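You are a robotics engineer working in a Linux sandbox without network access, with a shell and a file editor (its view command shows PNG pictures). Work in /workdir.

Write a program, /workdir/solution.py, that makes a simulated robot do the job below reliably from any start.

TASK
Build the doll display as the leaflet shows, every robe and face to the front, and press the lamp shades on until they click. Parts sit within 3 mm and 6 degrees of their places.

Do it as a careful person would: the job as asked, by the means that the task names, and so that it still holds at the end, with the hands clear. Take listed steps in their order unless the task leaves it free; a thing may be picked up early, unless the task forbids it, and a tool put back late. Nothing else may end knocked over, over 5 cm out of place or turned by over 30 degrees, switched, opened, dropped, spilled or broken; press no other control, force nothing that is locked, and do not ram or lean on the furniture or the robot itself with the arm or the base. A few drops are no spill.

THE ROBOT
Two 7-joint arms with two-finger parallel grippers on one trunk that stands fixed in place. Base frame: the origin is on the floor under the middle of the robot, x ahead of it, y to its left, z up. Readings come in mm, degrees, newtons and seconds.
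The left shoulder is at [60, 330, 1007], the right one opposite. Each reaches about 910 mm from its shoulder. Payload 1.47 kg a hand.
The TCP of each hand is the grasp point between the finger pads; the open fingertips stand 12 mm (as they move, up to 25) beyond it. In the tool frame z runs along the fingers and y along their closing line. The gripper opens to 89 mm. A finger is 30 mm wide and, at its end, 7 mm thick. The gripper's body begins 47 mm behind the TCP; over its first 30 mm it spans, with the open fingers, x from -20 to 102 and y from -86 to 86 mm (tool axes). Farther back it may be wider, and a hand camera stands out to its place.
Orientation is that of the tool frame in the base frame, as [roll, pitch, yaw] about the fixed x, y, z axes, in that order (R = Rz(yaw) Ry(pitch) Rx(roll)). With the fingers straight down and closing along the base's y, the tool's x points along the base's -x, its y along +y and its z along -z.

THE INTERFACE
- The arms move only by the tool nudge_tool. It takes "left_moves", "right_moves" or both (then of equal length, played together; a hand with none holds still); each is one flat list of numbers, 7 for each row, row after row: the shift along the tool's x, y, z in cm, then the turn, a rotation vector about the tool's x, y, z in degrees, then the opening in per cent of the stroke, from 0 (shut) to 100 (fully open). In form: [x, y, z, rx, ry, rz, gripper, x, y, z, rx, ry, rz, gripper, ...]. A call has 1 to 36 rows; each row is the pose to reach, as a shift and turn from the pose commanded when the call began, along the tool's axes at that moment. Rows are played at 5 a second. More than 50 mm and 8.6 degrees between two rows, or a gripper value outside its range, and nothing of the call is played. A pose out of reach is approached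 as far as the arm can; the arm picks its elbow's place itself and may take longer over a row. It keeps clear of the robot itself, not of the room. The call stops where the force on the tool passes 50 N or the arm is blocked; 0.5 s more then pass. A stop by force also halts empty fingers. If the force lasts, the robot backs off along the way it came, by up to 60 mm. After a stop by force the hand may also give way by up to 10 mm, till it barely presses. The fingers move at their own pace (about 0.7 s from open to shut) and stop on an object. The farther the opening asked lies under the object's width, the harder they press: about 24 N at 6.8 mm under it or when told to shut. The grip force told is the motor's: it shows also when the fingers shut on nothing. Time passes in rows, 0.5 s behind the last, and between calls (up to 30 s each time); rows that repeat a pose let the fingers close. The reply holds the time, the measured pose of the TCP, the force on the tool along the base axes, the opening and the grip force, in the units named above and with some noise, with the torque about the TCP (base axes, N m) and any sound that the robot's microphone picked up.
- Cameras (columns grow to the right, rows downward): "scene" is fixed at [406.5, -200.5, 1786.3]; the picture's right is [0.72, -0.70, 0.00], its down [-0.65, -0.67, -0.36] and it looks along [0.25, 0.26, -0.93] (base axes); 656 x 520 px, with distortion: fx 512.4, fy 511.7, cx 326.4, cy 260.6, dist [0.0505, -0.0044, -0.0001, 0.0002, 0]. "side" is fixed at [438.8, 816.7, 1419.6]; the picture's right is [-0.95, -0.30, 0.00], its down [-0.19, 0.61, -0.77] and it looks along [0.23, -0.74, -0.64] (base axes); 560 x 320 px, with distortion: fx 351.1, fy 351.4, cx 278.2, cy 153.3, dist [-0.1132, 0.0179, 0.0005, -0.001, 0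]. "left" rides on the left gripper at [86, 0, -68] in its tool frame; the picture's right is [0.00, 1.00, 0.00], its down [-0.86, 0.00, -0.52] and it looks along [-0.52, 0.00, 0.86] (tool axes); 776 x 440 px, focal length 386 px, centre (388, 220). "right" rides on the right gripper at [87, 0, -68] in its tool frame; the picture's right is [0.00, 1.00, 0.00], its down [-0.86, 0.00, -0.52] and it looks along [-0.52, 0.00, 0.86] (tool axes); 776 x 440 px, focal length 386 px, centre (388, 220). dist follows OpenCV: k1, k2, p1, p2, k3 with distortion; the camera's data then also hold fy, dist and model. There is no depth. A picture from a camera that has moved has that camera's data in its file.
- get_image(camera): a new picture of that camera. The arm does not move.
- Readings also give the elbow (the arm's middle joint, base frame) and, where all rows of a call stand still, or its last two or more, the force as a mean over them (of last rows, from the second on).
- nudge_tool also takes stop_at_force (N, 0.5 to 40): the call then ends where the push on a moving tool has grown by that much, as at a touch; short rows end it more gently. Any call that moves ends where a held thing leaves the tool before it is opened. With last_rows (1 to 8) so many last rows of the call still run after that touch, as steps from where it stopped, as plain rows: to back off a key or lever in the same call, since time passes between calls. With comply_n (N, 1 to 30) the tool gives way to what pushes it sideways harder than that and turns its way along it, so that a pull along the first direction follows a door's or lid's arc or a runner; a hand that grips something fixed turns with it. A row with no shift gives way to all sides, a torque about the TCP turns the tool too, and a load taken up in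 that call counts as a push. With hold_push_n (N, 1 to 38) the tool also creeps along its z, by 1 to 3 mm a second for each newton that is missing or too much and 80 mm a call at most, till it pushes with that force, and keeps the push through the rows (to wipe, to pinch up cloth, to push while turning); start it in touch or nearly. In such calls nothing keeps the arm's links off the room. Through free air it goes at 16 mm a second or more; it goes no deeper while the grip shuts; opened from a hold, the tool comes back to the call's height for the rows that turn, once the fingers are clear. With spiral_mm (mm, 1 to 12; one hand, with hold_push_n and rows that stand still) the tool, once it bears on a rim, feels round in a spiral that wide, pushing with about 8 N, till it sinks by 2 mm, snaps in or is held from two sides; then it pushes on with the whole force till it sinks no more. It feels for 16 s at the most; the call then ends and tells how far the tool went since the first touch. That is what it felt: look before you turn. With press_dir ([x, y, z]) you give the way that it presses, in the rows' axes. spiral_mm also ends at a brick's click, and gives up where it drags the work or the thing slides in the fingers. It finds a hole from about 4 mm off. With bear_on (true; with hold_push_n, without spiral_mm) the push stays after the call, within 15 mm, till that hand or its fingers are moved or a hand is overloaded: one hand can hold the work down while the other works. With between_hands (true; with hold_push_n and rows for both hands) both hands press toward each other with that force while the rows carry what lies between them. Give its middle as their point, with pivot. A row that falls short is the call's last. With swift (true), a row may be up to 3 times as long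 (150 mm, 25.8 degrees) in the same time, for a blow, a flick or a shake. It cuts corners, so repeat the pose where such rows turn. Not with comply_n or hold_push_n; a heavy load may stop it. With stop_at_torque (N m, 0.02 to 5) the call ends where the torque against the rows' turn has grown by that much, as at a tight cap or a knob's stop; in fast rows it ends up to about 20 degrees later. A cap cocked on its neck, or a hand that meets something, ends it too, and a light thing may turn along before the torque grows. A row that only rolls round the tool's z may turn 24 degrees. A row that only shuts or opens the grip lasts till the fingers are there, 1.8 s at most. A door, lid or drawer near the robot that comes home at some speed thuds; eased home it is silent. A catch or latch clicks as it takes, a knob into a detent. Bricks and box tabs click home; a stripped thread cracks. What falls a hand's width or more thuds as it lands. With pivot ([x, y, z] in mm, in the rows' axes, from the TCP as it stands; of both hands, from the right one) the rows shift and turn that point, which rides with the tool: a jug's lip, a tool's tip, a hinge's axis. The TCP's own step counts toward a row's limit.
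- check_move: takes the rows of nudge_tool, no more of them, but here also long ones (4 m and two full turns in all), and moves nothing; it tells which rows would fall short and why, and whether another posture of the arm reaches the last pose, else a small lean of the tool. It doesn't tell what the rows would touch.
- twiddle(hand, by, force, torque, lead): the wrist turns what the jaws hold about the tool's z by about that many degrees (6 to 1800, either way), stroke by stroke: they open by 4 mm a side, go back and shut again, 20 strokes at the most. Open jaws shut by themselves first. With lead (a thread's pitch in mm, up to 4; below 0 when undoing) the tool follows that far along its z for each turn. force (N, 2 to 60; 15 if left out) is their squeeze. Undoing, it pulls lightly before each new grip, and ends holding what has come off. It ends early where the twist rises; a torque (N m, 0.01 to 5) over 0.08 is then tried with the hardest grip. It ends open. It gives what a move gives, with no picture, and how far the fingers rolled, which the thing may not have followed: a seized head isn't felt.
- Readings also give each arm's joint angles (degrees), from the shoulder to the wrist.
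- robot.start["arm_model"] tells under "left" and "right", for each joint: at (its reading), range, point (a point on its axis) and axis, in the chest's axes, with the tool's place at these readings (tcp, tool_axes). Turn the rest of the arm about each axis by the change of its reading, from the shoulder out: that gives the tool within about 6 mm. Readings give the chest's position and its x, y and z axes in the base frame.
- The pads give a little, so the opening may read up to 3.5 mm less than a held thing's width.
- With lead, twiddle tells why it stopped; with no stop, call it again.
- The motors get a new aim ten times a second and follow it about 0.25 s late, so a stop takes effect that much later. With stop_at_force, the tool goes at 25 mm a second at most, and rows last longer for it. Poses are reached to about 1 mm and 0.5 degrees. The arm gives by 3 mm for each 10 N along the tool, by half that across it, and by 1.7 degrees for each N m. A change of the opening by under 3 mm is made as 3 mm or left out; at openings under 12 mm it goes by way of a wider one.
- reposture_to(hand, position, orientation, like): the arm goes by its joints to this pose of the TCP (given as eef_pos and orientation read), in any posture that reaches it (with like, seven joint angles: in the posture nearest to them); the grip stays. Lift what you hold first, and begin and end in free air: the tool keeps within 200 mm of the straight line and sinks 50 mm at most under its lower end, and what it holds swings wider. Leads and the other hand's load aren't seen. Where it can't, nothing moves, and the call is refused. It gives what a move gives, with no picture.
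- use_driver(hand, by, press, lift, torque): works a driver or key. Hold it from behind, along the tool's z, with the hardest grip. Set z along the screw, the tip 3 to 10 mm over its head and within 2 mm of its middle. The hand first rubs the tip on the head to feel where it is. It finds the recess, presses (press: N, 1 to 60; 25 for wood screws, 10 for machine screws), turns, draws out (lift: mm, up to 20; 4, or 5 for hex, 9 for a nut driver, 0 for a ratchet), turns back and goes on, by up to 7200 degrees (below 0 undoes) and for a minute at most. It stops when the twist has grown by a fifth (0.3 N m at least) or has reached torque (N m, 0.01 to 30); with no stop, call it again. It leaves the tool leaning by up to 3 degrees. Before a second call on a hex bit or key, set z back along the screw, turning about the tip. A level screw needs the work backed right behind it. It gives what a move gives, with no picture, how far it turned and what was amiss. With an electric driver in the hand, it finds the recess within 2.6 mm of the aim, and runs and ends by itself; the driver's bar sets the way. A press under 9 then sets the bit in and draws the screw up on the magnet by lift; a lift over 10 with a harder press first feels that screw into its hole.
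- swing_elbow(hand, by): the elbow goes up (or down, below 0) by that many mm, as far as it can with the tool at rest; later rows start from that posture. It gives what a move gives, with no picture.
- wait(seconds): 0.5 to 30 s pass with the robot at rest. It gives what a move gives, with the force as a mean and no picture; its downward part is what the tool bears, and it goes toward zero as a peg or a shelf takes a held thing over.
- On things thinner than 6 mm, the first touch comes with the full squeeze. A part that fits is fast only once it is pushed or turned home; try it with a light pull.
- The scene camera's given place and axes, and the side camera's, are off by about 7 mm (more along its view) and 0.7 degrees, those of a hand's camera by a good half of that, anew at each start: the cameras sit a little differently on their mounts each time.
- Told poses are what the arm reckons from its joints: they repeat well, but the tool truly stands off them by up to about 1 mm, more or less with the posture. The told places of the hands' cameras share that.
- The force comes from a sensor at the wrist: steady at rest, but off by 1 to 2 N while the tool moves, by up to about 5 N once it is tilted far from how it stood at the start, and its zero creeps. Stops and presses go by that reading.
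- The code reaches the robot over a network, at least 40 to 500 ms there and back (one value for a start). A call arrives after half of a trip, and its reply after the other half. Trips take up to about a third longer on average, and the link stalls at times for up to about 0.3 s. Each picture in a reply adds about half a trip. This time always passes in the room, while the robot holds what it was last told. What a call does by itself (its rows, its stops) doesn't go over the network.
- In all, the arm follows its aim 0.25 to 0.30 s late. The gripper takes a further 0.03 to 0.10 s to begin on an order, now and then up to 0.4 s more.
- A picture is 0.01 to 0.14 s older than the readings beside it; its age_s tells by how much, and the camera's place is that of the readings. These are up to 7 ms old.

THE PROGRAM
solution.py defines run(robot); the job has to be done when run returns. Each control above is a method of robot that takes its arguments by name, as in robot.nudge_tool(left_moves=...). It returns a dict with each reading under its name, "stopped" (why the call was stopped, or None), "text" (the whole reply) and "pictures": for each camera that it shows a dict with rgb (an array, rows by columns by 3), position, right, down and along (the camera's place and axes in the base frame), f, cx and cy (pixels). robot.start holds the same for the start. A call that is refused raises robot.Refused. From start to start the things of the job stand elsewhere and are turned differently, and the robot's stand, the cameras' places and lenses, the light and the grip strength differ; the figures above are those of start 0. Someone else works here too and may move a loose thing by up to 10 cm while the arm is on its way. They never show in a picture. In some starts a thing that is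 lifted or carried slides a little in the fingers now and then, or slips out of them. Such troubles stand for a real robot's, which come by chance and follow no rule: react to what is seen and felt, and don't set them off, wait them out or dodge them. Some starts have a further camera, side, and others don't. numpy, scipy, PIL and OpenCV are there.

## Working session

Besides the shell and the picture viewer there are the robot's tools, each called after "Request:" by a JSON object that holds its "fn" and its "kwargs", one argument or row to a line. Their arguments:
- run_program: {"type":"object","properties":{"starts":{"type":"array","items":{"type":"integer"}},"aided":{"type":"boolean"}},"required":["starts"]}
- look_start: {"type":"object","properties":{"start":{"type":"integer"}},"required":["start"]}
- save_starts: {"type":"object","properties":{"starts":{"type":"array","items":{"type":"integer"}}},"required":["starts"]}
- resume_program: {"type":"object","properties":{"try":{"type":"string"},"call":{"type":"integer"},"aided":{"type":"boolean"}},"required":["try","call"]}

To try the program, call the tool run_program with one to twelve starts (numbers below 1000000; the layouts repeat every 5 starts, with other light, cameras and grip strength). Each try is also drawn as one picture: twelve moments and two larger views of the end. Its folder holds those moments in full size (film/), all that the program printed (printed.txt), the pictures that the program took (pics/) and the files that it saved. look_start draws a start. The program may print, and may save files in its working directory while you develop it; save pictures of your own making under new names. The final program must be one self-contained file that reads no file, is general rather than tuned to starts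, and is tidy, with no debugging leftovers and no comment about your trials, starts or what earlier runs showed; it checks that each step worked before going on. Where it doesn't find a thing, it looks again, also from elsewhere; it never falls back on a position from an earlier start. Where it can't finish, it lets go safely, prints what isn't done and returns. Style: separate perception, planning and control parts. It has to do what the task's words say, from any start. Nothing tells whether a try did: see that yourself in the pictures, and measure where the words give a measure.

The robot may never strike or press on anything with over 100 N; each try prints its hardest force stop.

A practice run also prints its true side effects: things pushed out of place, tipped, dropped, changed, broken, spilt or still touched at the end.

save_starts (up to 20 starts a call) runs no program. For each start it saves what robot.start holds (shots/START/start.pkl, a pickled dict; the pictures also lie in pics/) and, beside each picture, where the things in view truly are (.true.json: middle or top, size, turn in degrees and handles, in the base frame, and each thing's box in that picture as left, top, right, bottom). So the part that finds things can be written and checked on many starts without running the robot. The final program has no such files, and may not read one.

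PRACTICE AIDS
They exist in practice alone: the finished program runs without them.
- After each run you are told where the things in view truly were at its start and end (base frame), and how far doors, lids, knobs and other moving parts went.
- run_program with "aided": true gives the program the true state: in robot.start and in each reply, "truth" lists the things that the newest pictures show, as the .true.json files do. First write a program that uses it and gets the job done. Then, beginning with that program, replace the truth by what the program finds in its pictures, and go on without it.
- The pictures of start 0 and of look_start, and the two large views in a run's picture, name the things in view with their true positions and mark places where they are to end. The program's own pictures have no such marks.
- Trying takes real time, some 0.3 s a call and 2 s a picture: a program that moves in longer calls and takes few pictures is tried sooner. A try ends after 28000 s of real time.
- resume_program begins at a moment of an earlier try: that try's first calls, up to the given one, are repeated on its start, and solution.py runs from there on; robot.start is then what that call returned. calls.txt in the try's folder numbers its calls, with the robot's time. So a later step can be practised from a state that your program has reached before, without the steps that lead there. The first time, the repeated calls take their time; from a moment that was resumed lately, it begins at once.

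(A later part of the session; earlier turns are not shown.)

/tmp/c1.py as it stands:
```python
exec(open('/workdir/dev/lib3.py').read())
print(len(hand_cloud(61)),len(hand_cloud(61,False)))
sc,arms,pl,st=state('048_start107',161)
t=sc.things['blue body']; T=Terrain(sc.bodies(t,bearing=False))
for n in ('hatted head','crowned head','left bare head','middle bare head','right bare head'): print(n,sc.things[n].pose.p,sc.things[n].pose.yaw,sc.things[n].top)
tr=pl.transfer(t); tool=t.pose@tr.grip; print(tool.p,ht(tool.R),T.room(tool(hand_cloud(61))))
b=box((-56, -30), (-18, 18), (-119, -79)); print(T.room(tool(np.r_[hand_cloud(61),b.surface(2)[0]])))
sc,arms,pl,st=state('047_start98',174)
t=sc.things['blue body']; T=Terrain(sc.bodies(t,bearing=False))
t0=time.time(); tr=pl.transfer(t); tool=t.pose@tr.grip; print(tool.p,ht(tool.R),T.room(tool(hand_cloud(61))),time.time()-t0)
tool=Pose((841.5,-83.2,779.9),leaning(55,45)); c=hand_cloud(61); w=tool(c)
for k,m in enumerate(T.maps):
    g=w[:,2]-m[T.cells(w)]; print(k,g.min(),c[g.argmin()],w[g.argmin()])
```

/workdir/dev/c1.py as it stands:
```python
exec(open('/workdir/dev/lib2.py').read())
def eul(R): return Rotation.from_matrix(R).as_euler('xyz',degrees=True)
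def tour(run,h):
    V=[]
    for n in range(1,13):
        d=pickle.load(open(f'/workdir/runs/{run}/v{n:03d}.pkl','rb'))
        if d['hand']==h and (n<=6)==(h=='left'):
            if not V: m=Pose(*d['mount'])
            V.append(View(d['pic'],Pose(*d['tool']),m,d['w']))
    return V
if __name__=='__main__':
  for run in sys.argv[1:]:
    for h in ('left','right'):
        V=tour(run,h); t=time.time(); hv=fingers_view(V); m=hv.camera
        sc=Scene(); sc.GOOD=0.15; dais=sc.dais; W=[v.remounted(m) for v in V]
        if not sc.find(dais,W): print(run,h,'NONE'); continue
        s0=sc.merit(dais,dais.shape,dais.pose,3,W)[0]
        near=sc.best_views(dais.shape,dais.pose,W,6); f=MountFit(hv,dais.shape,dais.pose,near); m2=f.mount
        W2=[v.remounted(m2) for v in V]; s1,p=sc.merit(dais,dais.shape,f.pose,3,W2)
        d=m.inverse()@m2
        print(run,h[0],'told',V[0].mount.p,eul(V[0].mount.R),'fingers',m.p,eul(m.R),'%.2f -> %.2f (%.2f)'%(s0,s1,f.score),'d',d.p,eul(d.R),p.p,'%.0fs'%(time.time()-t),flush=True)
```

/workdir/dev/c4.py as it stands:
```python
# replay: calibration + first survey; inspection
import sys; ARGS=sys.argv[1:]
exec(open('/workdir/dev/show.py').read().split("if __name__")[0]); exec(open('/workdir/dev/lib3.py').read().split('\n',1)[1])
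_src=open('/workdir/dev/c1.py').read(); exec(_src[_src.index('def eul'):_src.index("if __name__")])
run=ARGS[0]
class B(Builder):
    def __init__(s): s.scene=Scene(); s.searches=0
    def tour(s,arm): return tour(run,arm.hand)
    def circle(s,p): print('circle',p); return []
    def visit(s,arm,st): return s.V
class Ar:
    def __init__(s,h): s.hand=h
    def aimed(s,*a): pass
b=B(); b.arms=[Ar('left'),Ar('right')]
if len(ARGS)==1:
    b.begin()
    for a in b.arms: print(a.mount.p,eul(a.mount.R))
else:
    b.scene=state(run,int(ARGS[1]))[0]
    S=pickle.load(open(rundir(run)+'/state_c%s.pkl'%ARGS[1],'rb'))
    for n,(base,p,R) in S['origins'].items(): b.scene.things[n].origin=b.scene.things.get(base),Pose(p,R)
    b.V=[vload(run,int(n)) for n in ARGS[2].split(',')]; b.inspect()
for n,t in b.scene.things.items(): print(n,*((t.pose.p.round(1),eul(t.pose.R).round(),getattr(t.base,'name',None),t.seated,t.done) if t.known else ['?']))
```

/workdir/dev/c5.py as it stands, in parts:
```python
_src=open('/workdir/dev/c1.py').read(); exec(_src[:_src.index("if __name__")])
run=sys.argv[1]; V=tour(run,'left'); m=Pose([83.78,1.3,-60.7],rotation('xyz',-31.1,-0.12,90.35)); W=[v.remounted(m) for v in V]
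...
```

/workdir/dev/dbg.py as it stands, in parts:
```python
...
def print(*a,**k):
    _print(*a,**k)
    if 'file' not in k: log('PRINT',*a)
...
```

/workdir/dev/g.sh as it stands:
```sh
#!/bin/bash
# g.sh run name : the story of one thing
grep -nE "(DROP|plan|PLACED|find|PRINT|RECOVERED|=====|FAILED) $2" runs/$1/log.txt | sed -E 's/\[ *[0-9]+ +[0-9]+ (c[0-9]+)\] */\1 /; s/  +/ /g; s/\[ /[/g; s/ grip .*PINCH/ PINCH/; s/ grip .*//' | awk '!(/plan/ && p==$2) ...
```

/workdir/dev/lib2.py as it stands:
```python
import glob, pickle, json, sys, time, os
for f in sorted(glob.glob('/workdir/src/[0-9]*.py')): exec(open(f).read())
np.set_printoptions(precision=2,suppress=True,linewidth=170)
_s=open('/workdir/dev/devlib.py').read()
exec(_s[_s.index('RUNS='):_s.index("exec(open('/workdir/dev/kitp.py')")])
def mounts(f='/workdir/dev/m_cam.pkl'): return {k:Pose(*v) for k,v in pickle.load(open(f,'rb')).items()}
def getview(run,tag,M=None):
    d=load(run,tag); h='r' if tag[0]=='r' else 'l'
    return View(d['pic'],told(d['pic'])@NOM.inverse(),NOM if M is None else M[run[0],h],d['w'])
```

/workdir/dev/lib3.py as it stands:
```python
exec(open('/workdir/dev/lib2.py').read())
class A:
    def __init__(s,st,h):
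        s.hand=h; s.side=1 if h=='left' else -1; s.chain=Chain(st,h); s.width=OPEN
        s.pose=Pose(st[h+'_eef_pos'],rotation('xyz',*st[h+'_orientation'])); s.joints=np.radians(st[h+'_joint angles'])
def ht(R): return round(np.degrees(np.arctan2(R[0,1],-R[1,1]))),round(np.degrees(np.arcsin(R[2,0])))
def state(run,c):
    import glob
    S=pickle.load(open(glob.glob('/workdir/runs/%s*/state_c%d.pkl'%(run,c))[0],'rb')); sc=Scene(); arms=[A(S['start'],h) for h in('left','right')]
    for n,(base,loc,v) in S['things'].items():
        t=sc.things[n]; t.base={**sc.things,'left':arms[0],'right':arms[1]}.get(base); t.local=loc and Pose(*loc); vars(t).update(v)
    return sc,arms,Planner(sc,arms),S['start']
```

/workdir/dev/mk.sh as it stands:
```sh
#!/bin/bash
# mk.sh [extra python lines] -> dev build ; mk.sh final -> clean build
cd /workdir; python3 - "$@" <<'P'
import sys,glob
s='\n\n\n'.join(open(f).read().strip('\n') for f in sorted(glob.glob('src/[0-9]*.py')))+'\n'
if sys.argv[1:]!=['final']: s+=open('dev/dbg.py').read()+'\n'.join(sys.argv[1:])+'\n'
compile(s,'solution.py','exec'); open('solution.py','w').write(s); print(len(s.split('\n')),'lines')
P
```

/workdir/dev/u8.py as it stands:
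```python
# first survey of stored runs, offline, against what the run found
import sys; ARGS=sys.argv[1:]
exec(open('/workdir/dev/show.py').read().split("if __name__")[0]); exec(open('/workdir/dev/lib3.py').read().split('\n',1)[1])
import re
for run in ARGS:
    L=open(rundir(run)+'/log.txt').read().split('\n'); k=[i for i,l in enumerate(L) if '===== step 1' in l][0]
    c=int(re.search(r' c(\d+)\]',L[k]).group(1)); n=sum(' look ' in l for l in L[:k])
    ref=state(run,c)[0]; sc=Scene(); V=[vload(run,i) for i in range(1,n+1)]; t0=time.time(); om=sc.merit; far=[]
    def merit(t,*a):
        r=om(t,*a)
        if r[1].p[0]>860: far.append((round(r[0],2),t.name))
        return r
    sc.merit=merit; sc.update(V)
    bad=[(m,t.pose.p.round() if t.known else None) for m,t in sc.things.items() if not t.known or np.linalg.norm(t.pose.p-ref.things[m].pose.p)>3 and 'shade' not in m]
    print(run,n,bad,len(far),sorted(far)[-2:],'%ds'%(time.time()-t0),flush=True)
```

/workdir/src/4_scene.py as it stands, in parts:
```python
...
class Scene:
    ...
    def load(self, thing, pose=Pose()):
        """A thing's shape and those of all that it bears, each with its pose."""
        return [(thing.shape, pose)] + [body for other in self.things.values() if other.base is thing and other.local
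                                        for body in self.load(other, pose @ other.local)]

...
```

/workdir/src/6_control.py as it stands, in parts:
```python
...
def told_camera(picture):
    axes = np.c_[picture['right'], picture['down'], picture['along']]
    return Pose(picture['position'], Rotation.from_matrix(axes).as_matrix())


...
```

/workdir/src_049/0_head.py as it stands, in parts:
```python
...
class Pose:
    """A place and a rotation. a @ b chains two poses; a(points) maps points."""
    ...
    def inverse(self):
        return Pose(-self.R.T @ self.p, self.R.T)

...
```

View /tmp/a.png

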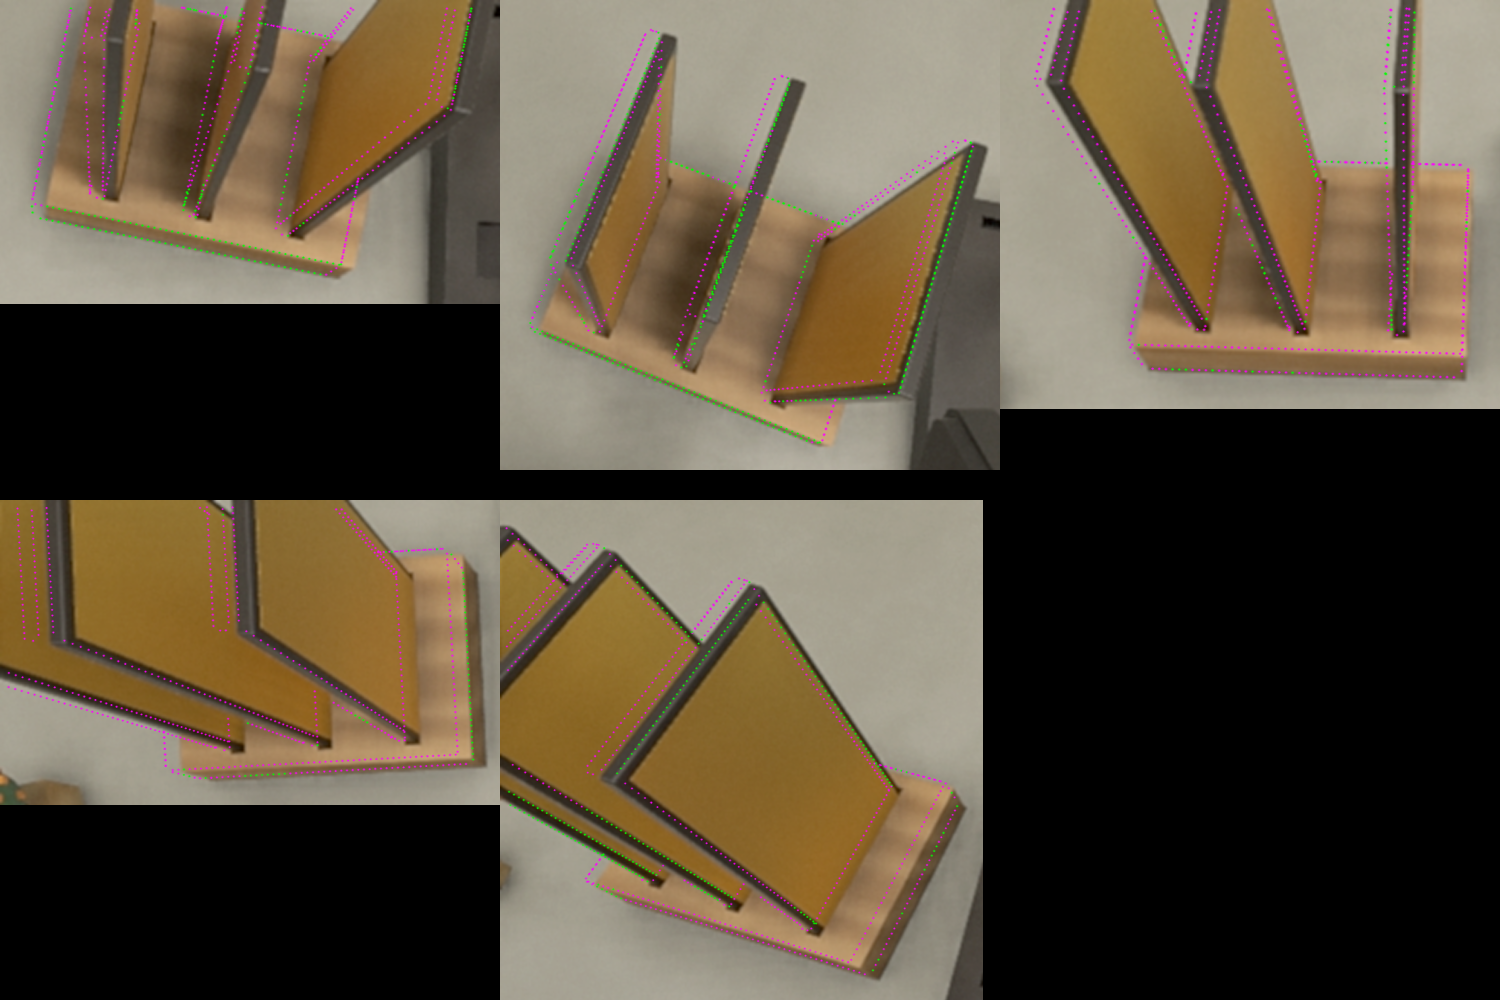

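```bash
cd /workdir && cat > dev/c6.py <<'E'
_src=open('/workdir/dev/c1.py').read(); exec(_src[:_src.index("if __name__")])
for run in sys.argv[1:]:
    m={}; out=[]
    for f in sorted(glob.glob(f'/workdir/runs/{run}/v*.pkl')):
        d=pickle.load(open(f,'rb')); e=Pose(*d['tool']).inverse()@told_camera(d['pic'])
        m.setdefault(d['hand'],[]).append((f[-7:-4],e,d['pic'].get('age_s')))
    for h,L in m.items():
        P=np.array([[*e.p,*eul(e.R)] for _,e,_ in L]); D=P-np.median(P,0)
        print(run,h,len(L),'sd',D.std(0),[(L[i][0],D[i],L[i][2]) for i in np.argsort(-np.abs(D[:,3:]).max(1))[:2]])
E
export OMP_NUM_THREADS=1; python3 dev/c6.py 049_start113 040_start72 032_start38 049_start112; sed -n 1,27p runs/049_start113/calls.txt | cut -c1-200
```

```text
049_start113 left 168 sd [0.45 0.43 0.4  0.05 0.05 0.03] [('046', array([ 0.92, -0.92,  0.11, -0.15, -0.03, -0.  ]), 0.11), ('045', array([ 0.47, -1.55,  0.16, -0.15,  0.06, -0.04]), 0.089)]
049_start113 right 144 sd [0.3  0.35 0.29 0.04 0.05 0.04] [('148', array([-0.42,  0.43, -0.53,  0.14,  0.01,  0.02]), 0.113), ('213', array([-0.43, -1.01, -0.25,  0.03,  0.13, -0.03]), 0.123)]
040_start72 left 91 sd [0.53 0.56 0.47 0.06 0.07 0.05] [('042', array([-0.81,  1.13,  0.19, -0.02, -0.24, -0.05]), 0.031), ('043', array([-0.48,  1.17,  0.56, -0.13, -0.17, -0.1 ]), 0.04)]
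040_start72 right 24 sd [0.34 0.33 0.26 0.04 0.06 0.04] [('032', array([ 0.78,  0.81,  0.28, -0.05,  0.13, -0.  ]), 0.044), ('096', array([ 0.84,  0.85,  0.24, -0.12,  0.1 , -0.08]), 0.02)]
032_start38 left 166 sd [0.41 0.34 0.32 0.04 0.05 0.04] [('140', array([-0.  , -0.15, -0.32, -0.06, -0.17,  0.04]), 0.11), ('068', array([ 0.39,  0.92,  0.63, -0.1 ,  0.15, -0.03]), 0.092)]
032_start38 right 112 sd [0.23 0.38 0.22 0.04 0.04 0.03] [('264', array([ 0.28,  0.82,  0.11, -0.12, -0.  , -0.03]), 0.095), ('212', array([ 0.31,  1.17,  0.25, -0.11,  0.03,  0.02]), 0.102)]
049_start112 left 64 sd [0.68 0.64 0.53 0.04 0.05 0.03] [('016', array([ 1.64, -0.62,  0.04,  0.05, -0.11,  0.06]), 0.117), ('013', array([ 1.55, -0.61,  1.16, -0.01, -0.11, -0.02]), 0.126)]
049_start112 right 78 sd [0.23 0.49 0.25 0.03 0.04 0.02] [('019', array([-0.13,  0.02, -0.39,  0.1 ,  0.08,  0.03]), 0.106), ('126', array([ 0.3 ,  0.22,  0.2 ,  0.08, -0.  ,  0.02]), 0.11)]
1 3.8 s reposture_to
2 4.3 s check_move
3 12.5 s nudge_tool
4 13.8 s nudge_tool
5 15.0 s nudge_tool
6 15.4 s get_image
7 16.1 s check_move
8 18.4 s nudge_tool
9 19.6 s nudge_tool
10 20.1 s get_image
11 20.8 s check_move
12 24.0 s nudge_tool
13 25.2 s nudge_tool
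14 25.6 s get_image
15 26.3 s check_move
16 29.1 s nudge_tool
17 30.3 s nudge_tool
18 30.7 s get_image
19 33.5 s reposture_to
20 34.6 s nudge_tool
21 35.0 s get_image
22 39.7 s reposture_to
23 40.1 s check_move
24 41.7 s nudge_tool
25 42.9 s nudge_tool
26 43.3 s get_image
27 48.6 s check_move
```

```bash
cd /workdir && export OMP_NUM_THREADS=1; python3 dev/u8.py 049_start111 049_start108 > /tmp/o1.txt 2>&1 & cd /workdir; OMP_NUM_THREADS=1 python3 dev/c4.py 040_start72 2>&1 | head -20; wait; cat /tmp/o1.txt; dev/mk.sh "LIMIT=6"; rm -rf src_050; cp -r src src_050
```

```text
[ 86.48   4.05 -61.81] [-31.15  -0.11  89.87]
[ 83.93   0.08 -69.23] [-30.9    0.15  90.27]
dais [733.7  66.9 740. ] [ 0.  0. -1.] None True False
rack [723.7 313.4 740. ] [ 0.  0. -0.] None True False
head block [ 721.7 -191.   740. ] [0. 0. 2.] None True False
stem block [540.8 301.  740. ] [0. 0. 8.] None True False
step [597.1  92.9 740. ] [ 0.  0. -1.] None True False
blue body [ 815.6 -134.1  740. ] [ 0.  0. 12.] None True False
purple body [ 554.8 -255.6  740. ] [0. 0. 0.] None True False
hatted head [ 696.5 -219.7  748.4] [ 0.  0. -4.] head block True False
crowned head [ 695.  -163.7  748.4] [ 0.  0. 12.] head block True False
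right stem [544.9 273.3 749. ] [0. 0. 8.] stem block True False
left stem [536.6 328.7 749. ] [0. 0. 8.] stem block True False
left shade [ 772.7 -377.4  740. ] [ 0.  0. 79.] None True False
right shade [ 705.6 -332.2  740. ] [ 0.  0. 63.] None True False
right leaf [723.4 268.7 746. ] [ 0. -3. 90.] rack True False
left leaf [724.  358.4 746. ] [ 0.  2. 90.] rack True False
middle leaf [723.7 313.4 746. ] [ 0.  3. 90.] rack True False
pink body [ 812.4 -272.7  740. ] [ 0.  0. 20.] None True False
yellow body [ 560.1 -111.7  740. ] [  0.   0. -34.] None True False
049_start111 12 [] 1 [(np.float64(0.23), 'blue body')] 59s
049_start108 12 [] 3 [(np.float64(0.18), 'blue body'), (np.float64(0.24), 'pink body')] 56s
2280 lines
```

Request:
{"fn": "run_program", "kwargs": {
  "starts": [113,114,115,116,117,118]
}}

```text
start 113: the program ran to its end; ended at 1645 s after 859 calls; force stops 0; side effects: none; picture: runs/050_start113/film.png
truly, at the start (base frame, mm): black dais middle [726.0, 59.0, 755.0], turned -92.0 degrees; red step middle [590.0, 74.0, 765.0], turned -90.0 degrees; gold screen leaf middle [755.0, 364.0, 823.0], turned -13.0 degrees; gold screen leaf middle [745.0, 320.0, 823.0], turned -13.0 degrees; gold screen leaf middle [734.0, 269.0, 823.0], turned -13.0 degrees; blue doll body middle [837.0, -155.0, 763.0], turned -102.0 degrees; tall-hatted doll head middle [699.0, -238.0, 779.0], turned -97.0 degrees; purple doll body middle [595.0, -248.0, 763.0], turned -92.0 degrees; crowned doll head middle [699.0, -182.0, 773.0], turned -79.0 degrees; pink doll body middle [833.0, -251.0, 760.0], turned -71.0 degrees; bare doll head middle [751.0, -266.0, 771.0], turned -106.0 degrees; yellow doll body middle [564.0, -107.0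, 760.0], turned -111.0 degrees; bare doll head middle [751.0, -154.0, 771.0], turned -70.0 degrees; green doll body middle [602.0, -359.0, 760.0], turned -91.0 degrees; bare doll head middle [751.0, -210.0, 771.0], turned -88.0 degrees; black lamp stem middle [548.0, 341.0, 785.0], turned -83.0 degrees
truly, at the end (base frame, mm): black dais middle [726.0, 59.0, 755.0], turned -92.0 degrees; red step middle [752.0, 58.0, 785.0], turned -92.0 degrees; gold screen leaf middle [797.0, 146.0, 823.0], turned -92.0 degrees; gold screen leaf middle [790.0, 56.0, 823.0], turned -92.0 degrees; gold screen leaf middle [790.0, -34.0, 823.0], turned -92.0 degrees; blue doll body middle [754.0, 100.0, 823.0], turned -92.0 degrees; tall-hatted doll head middle [754.0, 100.0, 863.0], turned -93.0 degrees; purple doll body middle [751.0, 17.0, 823.0], turned -91.0 degrees; crowned doll head middle [750.0, 17.0, 856.0], turned -92.0 degrees; pink doll body middle [682.0, 121.0, 780.0], turned -91.0 degrees; bare doll head middle [678.0, 1.0, 807.0], turned -92.0 degrees; yellow doll body middle [680.0, 61.0, 780.0], turned -92.0 degrees; bare doll head middle [683.0, 121.0, 807.0], turned -92.0 degrees; green doll body middle [677.0, 1.0, 780.0], turned -92.0 degrees; bare doll head middle [680.0, 61.0, 807.0], turned -92.0 degrees; black lamp stem middle [757.0, 168.0, 823.0], turned -65.0 degrees
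pink tree: the pink tree wasn't seen
Not done: hatted head
Not done: crowned head
Not done: left leaf
Not done: middle leaf
Not done: left bare head
Not done: right bare head
Not done: pink tree

start 114: the program ran to its end; ended at 925 s after 622 calls; force stops 0; side effects: none; picture: runs/050_start114/film.png
truly, at the start (base frame, mm): black dais middle [732.0, 63.0, 755.0], turned -85.0 degrees; red step middle [565.0, 52.0, 765.0], turned -95.0 degrees; gold screen leaf middle [723.0, 369.0, 823.0], turned 1.0 degrees; gold screen leaf middle [724.0, 324.0, 823.0], turned 1.0 degrees; gold screen leaf middle [726.0, 271.0, 823.0], turned 1.0 degrees; blue doll body middle [831.0, -150.0, 763.0], turned -84.0 degrees; tall-hatted doll head middle [694.0, -220.0, 779.0], turned -96.0 degrees; purple doll body middle [601.0, -228.0, 763.0], turned -98.0 degrees; crowned doll head middle [694.0, -164.0, 773.0], turned -78.0 degrees; pink doll body middle [817.0, -225.0, 760.0], turned -68.0 degrees; bare doll head middle [747.0, -248.0, 771.0], turned -105.0 degrees; yellow doll body middle [606.0, -137.0, 760.0], turned -102.0 degrees; bare doll head middle [746.0, -136.0, 771.0], turned -69.0 degrees; green doll body middle [634.0, -334.0, 760.0], turned -74.0 degrees; bare doll head middle [746.0, -192.0, 771.0], turned -87.0 degrees; black lamp stem middle [608.0, 360.0, 785.0], turned -98.0 degrees
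truly, at the end (base frame, mm): black dais middle [732.0, 63.0, 755.0], turned -85.0 degrees; red step middle [759.0, 65.0, 785.0], turned 95.0 degrees; gold screen leaf middle [792.0, 158.0, 823.0], turned -85.0 degrees; gold screen leaf middle [800.0, 69.0, 823.0], turned 95.0 degrees; gold screen leaf middle [807.0, -20.0, 823.0], turned 95.0 degrees; blue doll body middle [755.0, 107.0, 823.0], turned -84.0 degrees; tall-hatted doll head middle [755.0, 107.0, 863.0], turned -86.0 degrees; purple doll body middle [763.0, 23.0, 823.0], turned -84.0 degrees; crowned doll head middle [763.0, 23.0, 856.0], turned -85.0 degrees; pink doll body middle [681.0, 119.0, 780.0], turned -85.0 degrees; bare doll head middle [692.0, 0.0, 807.0], turned -85.0 degrees; yellow doll body middle [687.0, 59.0, 780.0], turned -85.0 degrees; bare doll head middle [681.0, 119.0, 807.0], turned -85.0 degrees; green doll body middle [692.0, 0.0, 780.0], turned -84.0 degrees; bare doll head middle [687.0, 59.0, 807.0], turned -85.0 degrees; black lamp stem middle [769.0, -44.0, 823.0], turned -76.0 degrees

start 115: the program ran to its end; ended at 1117 s after 724 calls; force stops 0; side effects: none; picture: runs/050_start115/film.png
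truly, at the start (base frame, mm): black dais middle [715.0, 64.0, 755.0], turned -92.0 degrees; red step middle [560.0, 69.0, 765.0], turned -80.0 degrees; gold screen leaf middle [724.0, 365.0, 823.0], turned -2.0 degrees; gold screen leaf middle [723.0, 320.0, 823.0], turned -2.0 degrees; gold screen leaf middle [722.0, 267.0, 823.0], turned -2.0 degrees; blue doll body middle [823.0, -136.0, 763.0], turned -93.0 degrees; tall-hatted doll head middle [694.0, -215.0, 779.0], turned -94.0 degrees; purple doll body middle [571.0, -243.0, 763.0], turned -109.0 degrees; crowned doll head middle [690.0, -159.0, 773.0], turned -76.0 degrees; pink doll body middle [827.0, -226.0, 760.0], turned -59.0 degrees; bare doll head middle [747.0, -240.0, 771.0], turned -103.0 degrees; yellow doll body middle [557.0, -154.0, 760.0], turned -117.0 degrees; bare doll head middle [741.0, -128.0, 771.0], turned -67.0 degrees; green doll body middle [551.0, -315.0, 760.0], turned -94.0 degrees; bare doll head middle [744.0, -184.0, 771.0], turned -85.0 degrees; black lamp stem middle [594.0, 355.0, 785.0], turned -90.0 degrees
truly, at the end (base frame, mm): black dais middle [715.0, 64.0, 755.0], turned -92.0 degrees; red step middle [742.0, 63.0, 785.0], turned -92.0 degrees; gold screen leaf middle [786.0, 151.0, 823.0], turned -92.0 degrees; gold screen leaf middle [783.0, 61.0, 823.0], turned -92.0 degrees; gold screen leaf middle [779.0, -29.0, 823.0], turned 88.0 degrees; blue doll body middle [743.0, 105.0, 823.0], turned -92.0 degrees; tall-hatted doll head middle [743.0, 104.0, 863.0], turned -92.0 degrees; purple doll body middle [740.0, 21.0, 823.0], turned -91.0 degrees; crowned doll head middle [740.0, 22.0, 856.0], turned -92.0 degrees; pink doll body middle [671.0, 126.0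, 780.0], turned -92.0 degrees; bare doll head middle [667.0, 6.0, 807.0], turned -92.0 degrees; yellow doll body middle [669.0, 66.0, 780.0], turned -92.0 degrees; bare doll head middle [671.0, 126.0, 807.0], turned -93.0 degrees; green doll body middle [667.0, 6.0, 780.0], turned -92.0 degrees; bare doll head middle [669.0, 66.0, 807.0], turned -92.0 degrees; black lamp stem middle [737.0, -47.0, 823.0], turned -57.0 degrees

start 116: the program ran to its end; ended at 1140 s after 620 calls; force stops 0; side effects: none; picture: runs/050_start116/film.png
truly, at the start (base frame, mm): black dais middle [729.0, 48.0, 755.0], turned -88.0 degrees; red step middle [563.0, 41.0, 765.0], turned -97.0 degrees; gold screen leaf middle [702.0, 354.0, 823.0], turned 4.0 degrees; gold screen leaf middle [705.0, 309.0, 823.0], turned 4.0 degrees; gold screen leaf middle [709.0, 256.0, 823.0], turned 4.0 degrees; blue doll body middle [822.0, -155.0, 763.0], turned -72.0 degrees; tall-hatted doll head middle [694.0, -243.0, 779.0], turned -94.0 degrees; purple doll body middle [614.0, -245.0, 763.0], turned -119.0 degrees; crowned doll head middle [691.0, -187.0, 773.0], turned -76.0 degrees; pink doll body middle [814.0, -265.0, 760.0], turned -77.0 degrees; bare doll head middle [748.0, -268.0, 771.0], turned -103.0 degrees; yellow doll body middle [558.0, -162.0, 760.0], turned -117.0 degrees; bare doll head middle [741.0, -156.0, 771.0], turned -67.0 degrees; green doll body middle [624.0, -327.0, 760.0], turned -97.0 degrees; bare doll head middle [745.0, -212.0, 771.0], turned -85.0 degrees; black lamp stem middle [568.0, 281.0, 785.0], turned -109.0 degrees
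truly, at the end (base frame, mm): black dais middle [729.0, 48.0, 755.0], turned -88.0 degrees; red step middle [755.0, 50.0, 785.0], turned 92.0 degrees; gold screen leaf middle [793.0, 141.0, 823.0], turned 92.0 degrees; gold screen leaf middle [797.0, 51.0, 823.0], turned 92.0 degrees; gold screen leaf middle [800.0, -39.0, 823.0], turned 92.0 degrees; blue doll body middle [754.0, 92.0, 823.0], turned -86.0 degrees; tall-hatted doll head middle [754.0, 92.0, 863.0], turned -87.0 degrees; purple doll body middle [757.0, 8.0, 823.0], turned -86.0 degrees; crowned doll head middle [757.0, 8.0, 856.0], turned -87.0 degrees; pink doll body middle [681.0, 107.0, 780.0], turned -87.0 degrees; bare doll head middle [686.0, -13.0, 807.0], turned -89.0 degrees; yellow doll body middle [683.0, 46.0, 780.0], turned -88.0 degrees; bare doll head middle [680.0, 107.0, 807.0], turned -86.0 degrees; green doll body middle [686.0, -14.0, 780.0], turned -86.0 degrees; bare doll head middle [683.0, 47.0, 807.0], turned -89.0 degrees; black lamp stem middle [760.0, -60.0, 823.0], turned -80.0 degrees

start 117: the program ran to its end; ended at 1006 s after 642 calls; force stops 0; side effects: none; picture: runs/050_start117/film.png
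truly, at the start (base frame, mm): black dais middle [735.0, 65.0, 755.0], turned -91.0 degrees; red step middle [598.0, 92.0, 765.0], turned -91.0 degrees; gold screen leaf middle [724.0, 360.0, 823.0], turned -1.0 degrees; gold screen leaf middle [723.0, 315.0, 823.0], turned -1.0 degrees; gold screen leaf middle [723.0, 262.0, 823.0], turned -1.0 degrees; blue doll body middle [816.0, -135.0, 763.0], turned -77.0 degrees; tall-hatted doll head middle [697.0, -220.0, 779.0], turned -95.0 degrees; purple doll body middle [555.0, -256.0, 763.0], turned -88.0 degrees; crowned doll head middle [695.0, -164.0, 773.0], turned -77.0 degrees; pink doll body middle [812.0, -273.0, 760.0], turned -70.0 degrees; bare doll head middle [750.0, -247.0, 771.0], turned -104.0 degrees; yellow doll body middle [560.0, -112.0, 760.0], turned -123.0 degrees; bare doll head middle [747.0, -135.0, 771.0], turned -68.0 degrees; green doll body middle [634.0, -318.0, 760.0], turned -95.0 degrees; bare doll head middle [748.0, -191.0, 771.0], turned -86.0 degrees; black lamp stem middle [538.0, 328.0, 785.0], turned -81.0 degrees
truly, at the end (base frame, mm): black dais middle [735.0, 65.0, 755.0], turned -91.0 degrees; red step middle [761.0, 65.0, 785.0], turned -91.0 degrees; gold screen leaf middle [804.0, 153.0, 823.0], turned -91.0 degrees; gold screen leaf middle [803.0, 63.0, 823.0], turned -91.0 degrees; gold screen leaf middle [801.0, -27.0, 823.0], turned 89.0 degrees; blue doll body middle [762.0, 106.0, 823.0], turned -91.0 degrees; tall-hatted doll head middle [762.0, 107.0, 863.0], turned -92.0 degrees; purple doll body middle [760.0, 23.0, 823.0], turned -91.0 degrees; crowned doll head middle [760.0, 22.0, 856.0], turned -92.0 degrees; pink doll body middle [690.0, 126.0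, 780.0], turned -91.0 degrees; bare doll head middle [687.0, 6.0, 807.0], turned -92.0 degrees; yellow doll body middle [689.0, 66.0, 780.0], turned -91.0 degrees; bare doll head middle [691.0, 126.0, 807.0], turned -89.0 degrees; green doll body middle [688.0, 6.0, 780.0], turned -90.0 degrees; bare doll head middle [689.0, 66.0, 807.0], turned -91.0 degrees; black lamp stem middle [764.0, 175.0, 823.0], turned -118.0 degrees

start 118: the program ran to its end; ended at 1012 s after 692 calls; force stops 0; side effects: none; picture: runs/050_start118/film.png
truly, at the start (base frame, mm): black dais middle [726.0, 59.0, 755.0], turned -92.0 degrees; red step middle [590.0, 74.0, 765.0], turned -90.0 degrees; gold screen leaf middle [755.0, 364.0, 823.0], turned -13.0 degrees; gold screen leaf middle [745.0, 320.0, 823.0], turned -13.0 degrees; gold screen leaf middle [734.0, 269.0, 823.0], turned -13.0 degrees; blue doll body middle [837.0, -155.0, 763.0], turned -102.0 degrees; tall-hatted doll head middle [699.0, -238.0, 779.0], turned -97.0 degrees; purple doll body middle [595.0, -248.0, 763.0], turned -92.0 degrees; crowned doll head middle [699.0, -182.0, 773.0], turned -79.0 degrees; pink doll body middle [833.0, -251.0, 760.0], turned -71.0 degrees; bare doll head middle [751.0, -266.0, 771.0], turned -106.0 degrees; yellow doll body middle [564.0, -107.0, 760.0], turned -111.0 degrees; bare doll head middle [751.0, -154.0, 771.0], turned -70.0 degrees; green doll body middle [602.0, -359.0, 760.0], turned -91.0 degrees; bare doll head middle [751.0, -210.0, 771.0], turned -88.0 degrees; black lamp stem middle [548.0, 341.0, 785.0], turned -83.0 degrees
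truly, at the end (base frame, mm): black dais middle [726.0, 59.0, 755.0], turned -92.0 degrees; red step middle [752.0, 58.0, 785.0], turned -92.0 degrees; gold screen leaf middle [797.0, 146.0, 823.0], turned -92.0 degrees; gold screen leaf middle [794.0, 56.0, 823.0], turned -92.0 degrees; gold screen leaf middle [790.0, -34.0, 823.0], turned -92.0 degrees; blue doll body middle [754.0, 100.0, 823.0], turned -92.0 degrees; tall-hatted doll head middle [754.0, 100.0, 863.0], turned -93.0 degrees; purple doll body middle [751.0, 16.0, 823.0], turned -92.0 degrees; crowned doll head middle [751.0, 16.0, 856.0], turned -92.0 degrees; pink doll body middle [682.0, 121.0, 780.0], turned -93.0 degrees; bare doll head middle [678.0, 1.0, 807.0], turned -87.0 degrees; yellow doll body middle [680.0, 61.0, 780.0], turned -92.0 degrees; bare doll head middle [682.0, 121.0, 807.0], turned -90.0 degrees; green doll body middle [677.0, 1.0, 780.0], turned -92.0 degrees; bare doll head middle [680.0, 61.0, 807.0], turned -92.0 degrees; black lamp stem middle [757.0, 168.0, 823.0], turned -59.0 degrees
pink tree: the pink tree isn't where it was
```

```bash
cd /workdir; grep -n "=====\|PRINT" runs/050_start113/log.txt | cut -c1-80 | tail -48; grep -n "leaf" runs/050_start113/log.txt | grep -v held | sed -E 's/\[ *[0-9]+ +[0-9]+ (c[0-9]+)\] */\1 /; s/  +/ /g' | cut -c1-140 | tail -48
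```

```text
202:[ 791  433 c227] ===== left shade 1
227:[ 885  487 c256] ===== right shade 1
252:[ 967  536 c281] ===== right leaf 1
278:[1049  593 c310] ===== left leaf 1
301:[1123  641 c332] ===== middle leaf 1
329:[1194  688 c357] ===== middle leaf 2
343:[1226  712 c370] ===== middle leaf 3
357:[1252  733 c380] ===== middle leaf 4
371:[1276  752 c390] ===== middle leaf 5
385:[1304  772 c400] ===== middle leaf 6
399:[1329  792 c410] ===== middle leaf 7
413:[1359  812 c420] ===== middle leaf 8
427:[1387  833 c430] ===== middle leaf 9
441:[1416  853 c440] ===== pink body 1
473:[1513  915 c476] ===== yellow body 1
496:[1573  952 c498] ===== green body 1
519:[1637  997 c523] ===== left bare head 1
542:[1696 1040 c548] ===== middle bare head 1
565:[1765 1083 c573] ===== right bare head 1
588:[1841 1126 c598] ===== green tree 1
611:[1910 1175 c624] ===== pink tree 1
612:[1910 1175 c624] PRINT pink tree: the pink tree wasn't seen
635:[2008 1255 c678] ===== pink tree 2
682:[2126 1358 c726] ===== inspect
718:[2333 1392 c751] ===== crowned head 2
721:[2355 1426 c754] ===== right leaf 2
732:[2387 1445 c763] ===== middle bare head 2
736:[2393 1449 c766] ===== right bare head 2
739:[2397 1454 c769] ===== green tree 2
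742:[2403 1459 c772] ===== pink tree 3
745:[2409 1464 c775] ===== inspect
778:[2589 1498 c800] ===== blue body 2
781:[2613 1531 c803] ===== hatted head 2
784:[2615 1531 c804] ===== crowned head 3
787:[2619 1535 c807] ===== right leaf 3
798:[2651 1554 c816] ===== left bare head 2
801:[2656 1559 c819] ===== middle bare head 3
804:[2660 1562 c822] ===== right bare head 3
807:[2665 1566 c825] ===== green tree 3
810:[2669 1570 c828] ===== pink tree 4
813:[2675 1576 c831] ===== inspect
844:[2832 1610 c856] PRINT Not done: hatted head
845:[2832 1610 c856] PRINT Not done: crowned head
846:[2832 1610 c856] PRINT Not done: left leaf
847:[2832 1610 c856] PRINT Not done: middle leaf
848:[2832 1610 c856] PRINT Not done: left bare head
849:[2832 1610 c856] PRINT Not done: right bare head
850:[2832 1610 c856] PRINT Not done: pink tree
399:c410 ===== middle leaf 7
401:c413 fit middle leaf [96] OK 0.63/198 d [ 0. -0. 0.] [-0. -0.3 -0. ] at [794.8 60.1 746. ] [ 0. -2. -1.9] 
402:c413 fit right leaf [96] OK 0.59/85 d [-0. 0. 0.] [-0. -0.1 -0. ] at [791.7 -29.8 746. ] [-0. 0.1 -1.8] 
403:c413 fit left leaf [96] FAIL 0.46/130 d [ 0. -0. 0.] [ 0. -0.1 0. ] at [797.9 150.1 746. ] [ 0. -0. -2.2] 
409:c420 fit middle leaf [97] OK 0.77/241 d [ 0. 0. -0.] [-0. -1.6 0. ] at [794.8 60.1 746. ] [-0. -1.6 -1.9] 
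410:c420 fit right leaf [97] OK 0.70/162 d [ 0. 0. -0.] [-0. 0.2 0. ] at [791.8 -29.8 746. ] [-0. 0.3 -1.8] 
411:c420 fit left leaf [97] OK 0.54/148 d [-0. 0. 0.] [-0. 0.1 -0. ] at [797.9 150.1 746. ] [-0. 0.2 -2.2] 
412:c420 PLACED middle leaf seated True turn 0.1
413:c420 ===== middle leaf 8
415:c423 fit middle leaf [98] OK 0.73/205 d [-0. 0. -0.] [-0. -0.1 -0. ] at [794.8 60.1 746. ] [ 0. -1.8 -1.9] 
416:c423 fit right leaf [98] OK 0.80/155 d [-0. -0. 0.] [ 0. -0.3 -0. ] at [791.8 -29.8 746. ] [ 0. -0. -1.8] 
417:c423 fit left leaf [98] FAIL 0.44/119 d [-0. -0. 0.] [ 0. -0.3 0. ] at [797.9 150.1 746. ] [ 0. -0.1 -2.2] 
423:c430 fit middle leaf [99] OK 0.71/239 d [-0. -0. -0.] [ 0. -1.7 0. ] at [794.8 60.1 746. ] [ 0. -1.7 -1.9] 
424:c430 fit right leaf [99] OK 0.66/148 d [0. 0. 0.] [-0. 0.3 0. ] at [791.8 -29.8 746. ] [-0. 0.3 -1.8] 
425:c430 fit left leaf [99] OK 0.68/173 d [ 0.3 -0.5 0. ] [ 0.1 -0.2 0.2] at [798.2 149.5 746. ] [ 0.1 0. -2. ] 
426:c430 PLACED middle leaf seated True turn 0.1
427:c430 ===== middle leaf 9
429:c433 fit middle leaf [100] OK 0.74/209 d [-0. 0. -0.] [-0. -0.2 -0. ] at [795.1 59.6 746. ] [ 0. -1.9 -1.9] 
430:c433 fit right leaf [100] OK 0.77/148 d [-0. 0. -0.] [-0. -0.4 -0. ] at [792. -30.4 746. ] [-0. -0.1 -1.8] 
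431:c433 fit left leaf [100] OK 0.80/146 d [-0.1 -0.8 -0. ] [ 0.1 -0.2 -0.1] at [798.1 148.7 746. ] [ 0.1 -0.2 -2. ] 
437:c440 fit middle leaf [101] OK 0.73/239 d [-0.5 0.3 0. ] [-0. -1.8 -0.1] at [794.6 59. 746. ] [-0. -1.8 -2. ] 
438:c440 fit right leaf [101] OK 0.64/147 d [ 0.2 1.4 -0. ] [-0.2 0.3 -0.3] at [791.6 -29.5 746. ] [-0.2 0.2 -2.1] 
439:c440 fit left leaf [101] OK 0.63/151 d [ 0. -0. 0.] [0. 0.3 0. ] at [797.8 150.4 746. ] [ 0. 0.2 -2. ] 
440:c440 PLACED middle leaf seated True turn -0.0
633:c678 fit middle leaf [150, 151, 147, 148] OK 0.81/355 d [-0. -0.3 -0.1] [-0. -0.8 0.1] at [794.5 59. 745.9] [-0. -2.6 -2.1] 
700:c751 fit right leaf [173, 172, 171, 170] OK 0.73/569 d [-2.5 -0.7 -3.5] [-0. 0.8 -0. ] at [789.6 -30. 742.5] [-0. 0.9 -2.1] 
701:c751 fit left leaf [173, 170, 171, 172] OK 0.78/626 d [-1.5 -1.1 -2.3] [-0. 0.4 0. ] at [796.5 149.6 743.7] [-0. 0.5 -1.9] 
702:c751 fit middle leaf [173, 171, 172, 170] OK 0.73/627 d [ 1.6 1.4 -3.5] [ 0. -0.3 -0.1] at [795.1 61. 742.5] [ 0. -2.9 -1.9] 
721:c754 ===== right leaf 2
723:c757 fit right leaf [175] OK 0.93/184 d [ 0. -0. -0.] [ 0. -0.1 0. ] at [789.6 -29.9 742.5] [-0. 0.8 -2.1] 
724:c757 fit middle leaf [175] OK 0.50/142 d [-0. -0. -0.] [ 0. -0.3 -0. ] at [795. 60.8 746. ] [ 0. -3.2 -1.9] 
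729:c763 fit right leaf [176] OK 0.62/221 d [-0.7 -0.4 0. ] [0. 0.4 0. ] at [791.3 -29.5 746. ] [ 0. 0.4 -2.1] 
730:c763 fit middle leaf [176] OK 0.73/196 d [0. 0. 0.] [-0. 0.4 -0. ] at [794.3 60.4 746. ] [ 0. -2.8 -1.9] 
731:c763 PLACED right leaf seated True turn -0.1
762:c800 fit right leaf [184, 183, 182, 181] OK 0.73/565 d [-2.6 -0.7 -3.7] [0. 0.6 0. ] at [789.3 -29.6 742.3] [ 0. 1. -2.] 
763:c800 fit left leaf [184, 181, 182, 183] OK 0.71/588 d [ 0.8 0.9 -2.5] [ 0. -0.8 -0. ] at [798.7 152. 743.5] [ 0. -0.3 -2. ] 
764:c800 fit middle leaf [184, 182, 183, 181] OK 0.77/637 d [-0.6 -0.9 -3.5] [ 0. -0.2 -0. ] at [795.1 61.1 742.5] [ 0. -3. -1.9] 
787:c807 ===== right leaf 3
789:c810 fit right leaf [188] OK 0.92/181 d [ 0. -0. 0.] [0. 0. 0.] at [788.9 -29.9 742.3] [ 0. 1. -2.] 
790:c810 fit middle leaf [188] FAIL 0.50/139 d [-0. -0. -0.] [ 0. -0. -0.] at [794.5 60.8 746. ] [ 0. -3. -1.9] 
795:c816 fit right leaf [189] OK 0.69/231 d [-0.6 -0.2 0. ] [0. 0.5 0. ] at [790.9 -29.3 746. ] [ 0. 0.5 -2. ] 
796:c816 fit middle leaf [189] OK 0.69/184 d [0. 0. 0.] [-0. 0.2 -0. ] at [793.9 60.6 746. ] [ 0. -2.7 -1.9] 
797:c816 PLACED right leaf seated True turn -0.1
828:c856 fit right leaf [198, 197, 196, 195] OK 0.79/607 d [-3.1 -0.4 -3.4] [-0. 0.6 -0. ] at [789.3 -29.5 742.6] [-0. 1.1 -2. ] 
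829:c856 fit left leaf [198, 195, 196, 197] OK 0.79/670 d [ 3.6 1.9 -4.5] [0.2 0.3 0.2] at [798.9 152.3 741.5] [ 0.2 0. -1.7] 
830:c856 fit middle leaf [198, 196, 197, 195] OK 0.76/648 d [ 2.2 0.6 -3.5] [ 0. 0.1 -0. ] at [794.5 61. 742.5] [ 0. -2.6 -2. ] 
846:c856 PRINT Not done: left leaf
847:c856 PRINT Not done: middle leaf
```

```bash
cd /workdir && W=150 dev/g.sh 050_start118 "right bare head"; grep -n "right bare head" runs/050_start118/log.txt | sed -E 's/\[ *[0-9]+ +[0-9]+ (c[0-9]+)\] */\1 /; s/  +/ /g' | cut -c1-160; for r in runs/050*; do tail -1 $r/log.txt | cut -c1-20; done
```

```text
463:c497 ===== right bare head 1
464:c497 plan right bare head right (-16,45) (-2,45) green body [677.7 1.4 784. ] -2.4
488:c526 PLACED right bare head seated True turn 0.3
38:c52 find right bare head True [ 750.6 -265.6 748.4] [ 0. 0. -16.]
463:c497 ===== right bare head 1
464:c497 plan right bare head right (-16,45) (-2,45) green body [677.7 1.4 784. ] -2.4 grip [-6.5 0. 46.2] [180. -45. 0.] 
466:c503 fit right bare head [119] OK 0.77/90 d [-0.2 0.2 -0. ] [-0. -0. -0.] at [ 750.6 -265.5 748.4] [ -0. -0. -16.] 
468:c506 fit right bare head [120] OK 0.90/140 d [ 0.1 -0.1 -0. ] [ 0. 0. -0.] at [ 750.8 -265.5 748.4] [ 0. 0. -16.1] 
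472:c510 fit right bare head held [121] OK 0.93/126 d [ 0.2 0.3 -0.3] [-0. -0.4 -0. ] at [ 750.7 -265.4 770.6] [ -0. -0.4 -16.1] 
474:c513 fit right bare head held [122] OK 0.97/130 d [0.2 0.1 0.1] [ 0.1 -0.3 -0. ] at [636.9 3.4 805.9] [ 0.4 -0.4 -2.3] 
477:c517 fit right bare head held [123] OK 0.95/120 d [-1.2 -0.1 0.5] [-0.2 0.1 11.2] at [676. -0.1 805.5] [-0.4 0. 9. ] 
480:c521 fit right bare head held [124] OK 0.91/115 d [0.1 0. 0.2] [-0. -0.2 0.1] at [677.6 0.6 805.1] [-0.1 -0.1 -2.1] 
482:c521 insert right bare head goal [672.4 2.1 830.6] sink 0.0
487:c526 fit right bare head [125] OK 0.76/89 d [ 0.1 -0.2 0. ] [ 0.1 -0. 0.3] at [677.6 0.3 783.7] [-0.1 -0.2 -2.2] 
488:c526 PLACED right bare head seated True turn 0.3
586:c689 fit right bare head [156, 157, 158, 155] OK 0.83/224 d [ 0. -0.4 -0. ] [0. 0. 0.2] at [677.6 0.7 784. ] [ 0. 0. -1.8] 
[2857 1645 c859] END
[1524  925 c622] END
[1856 1117 c724] END
[1776 1139 c620] END
[1655 1006 c642] END
[1596 1012 c692] END
```

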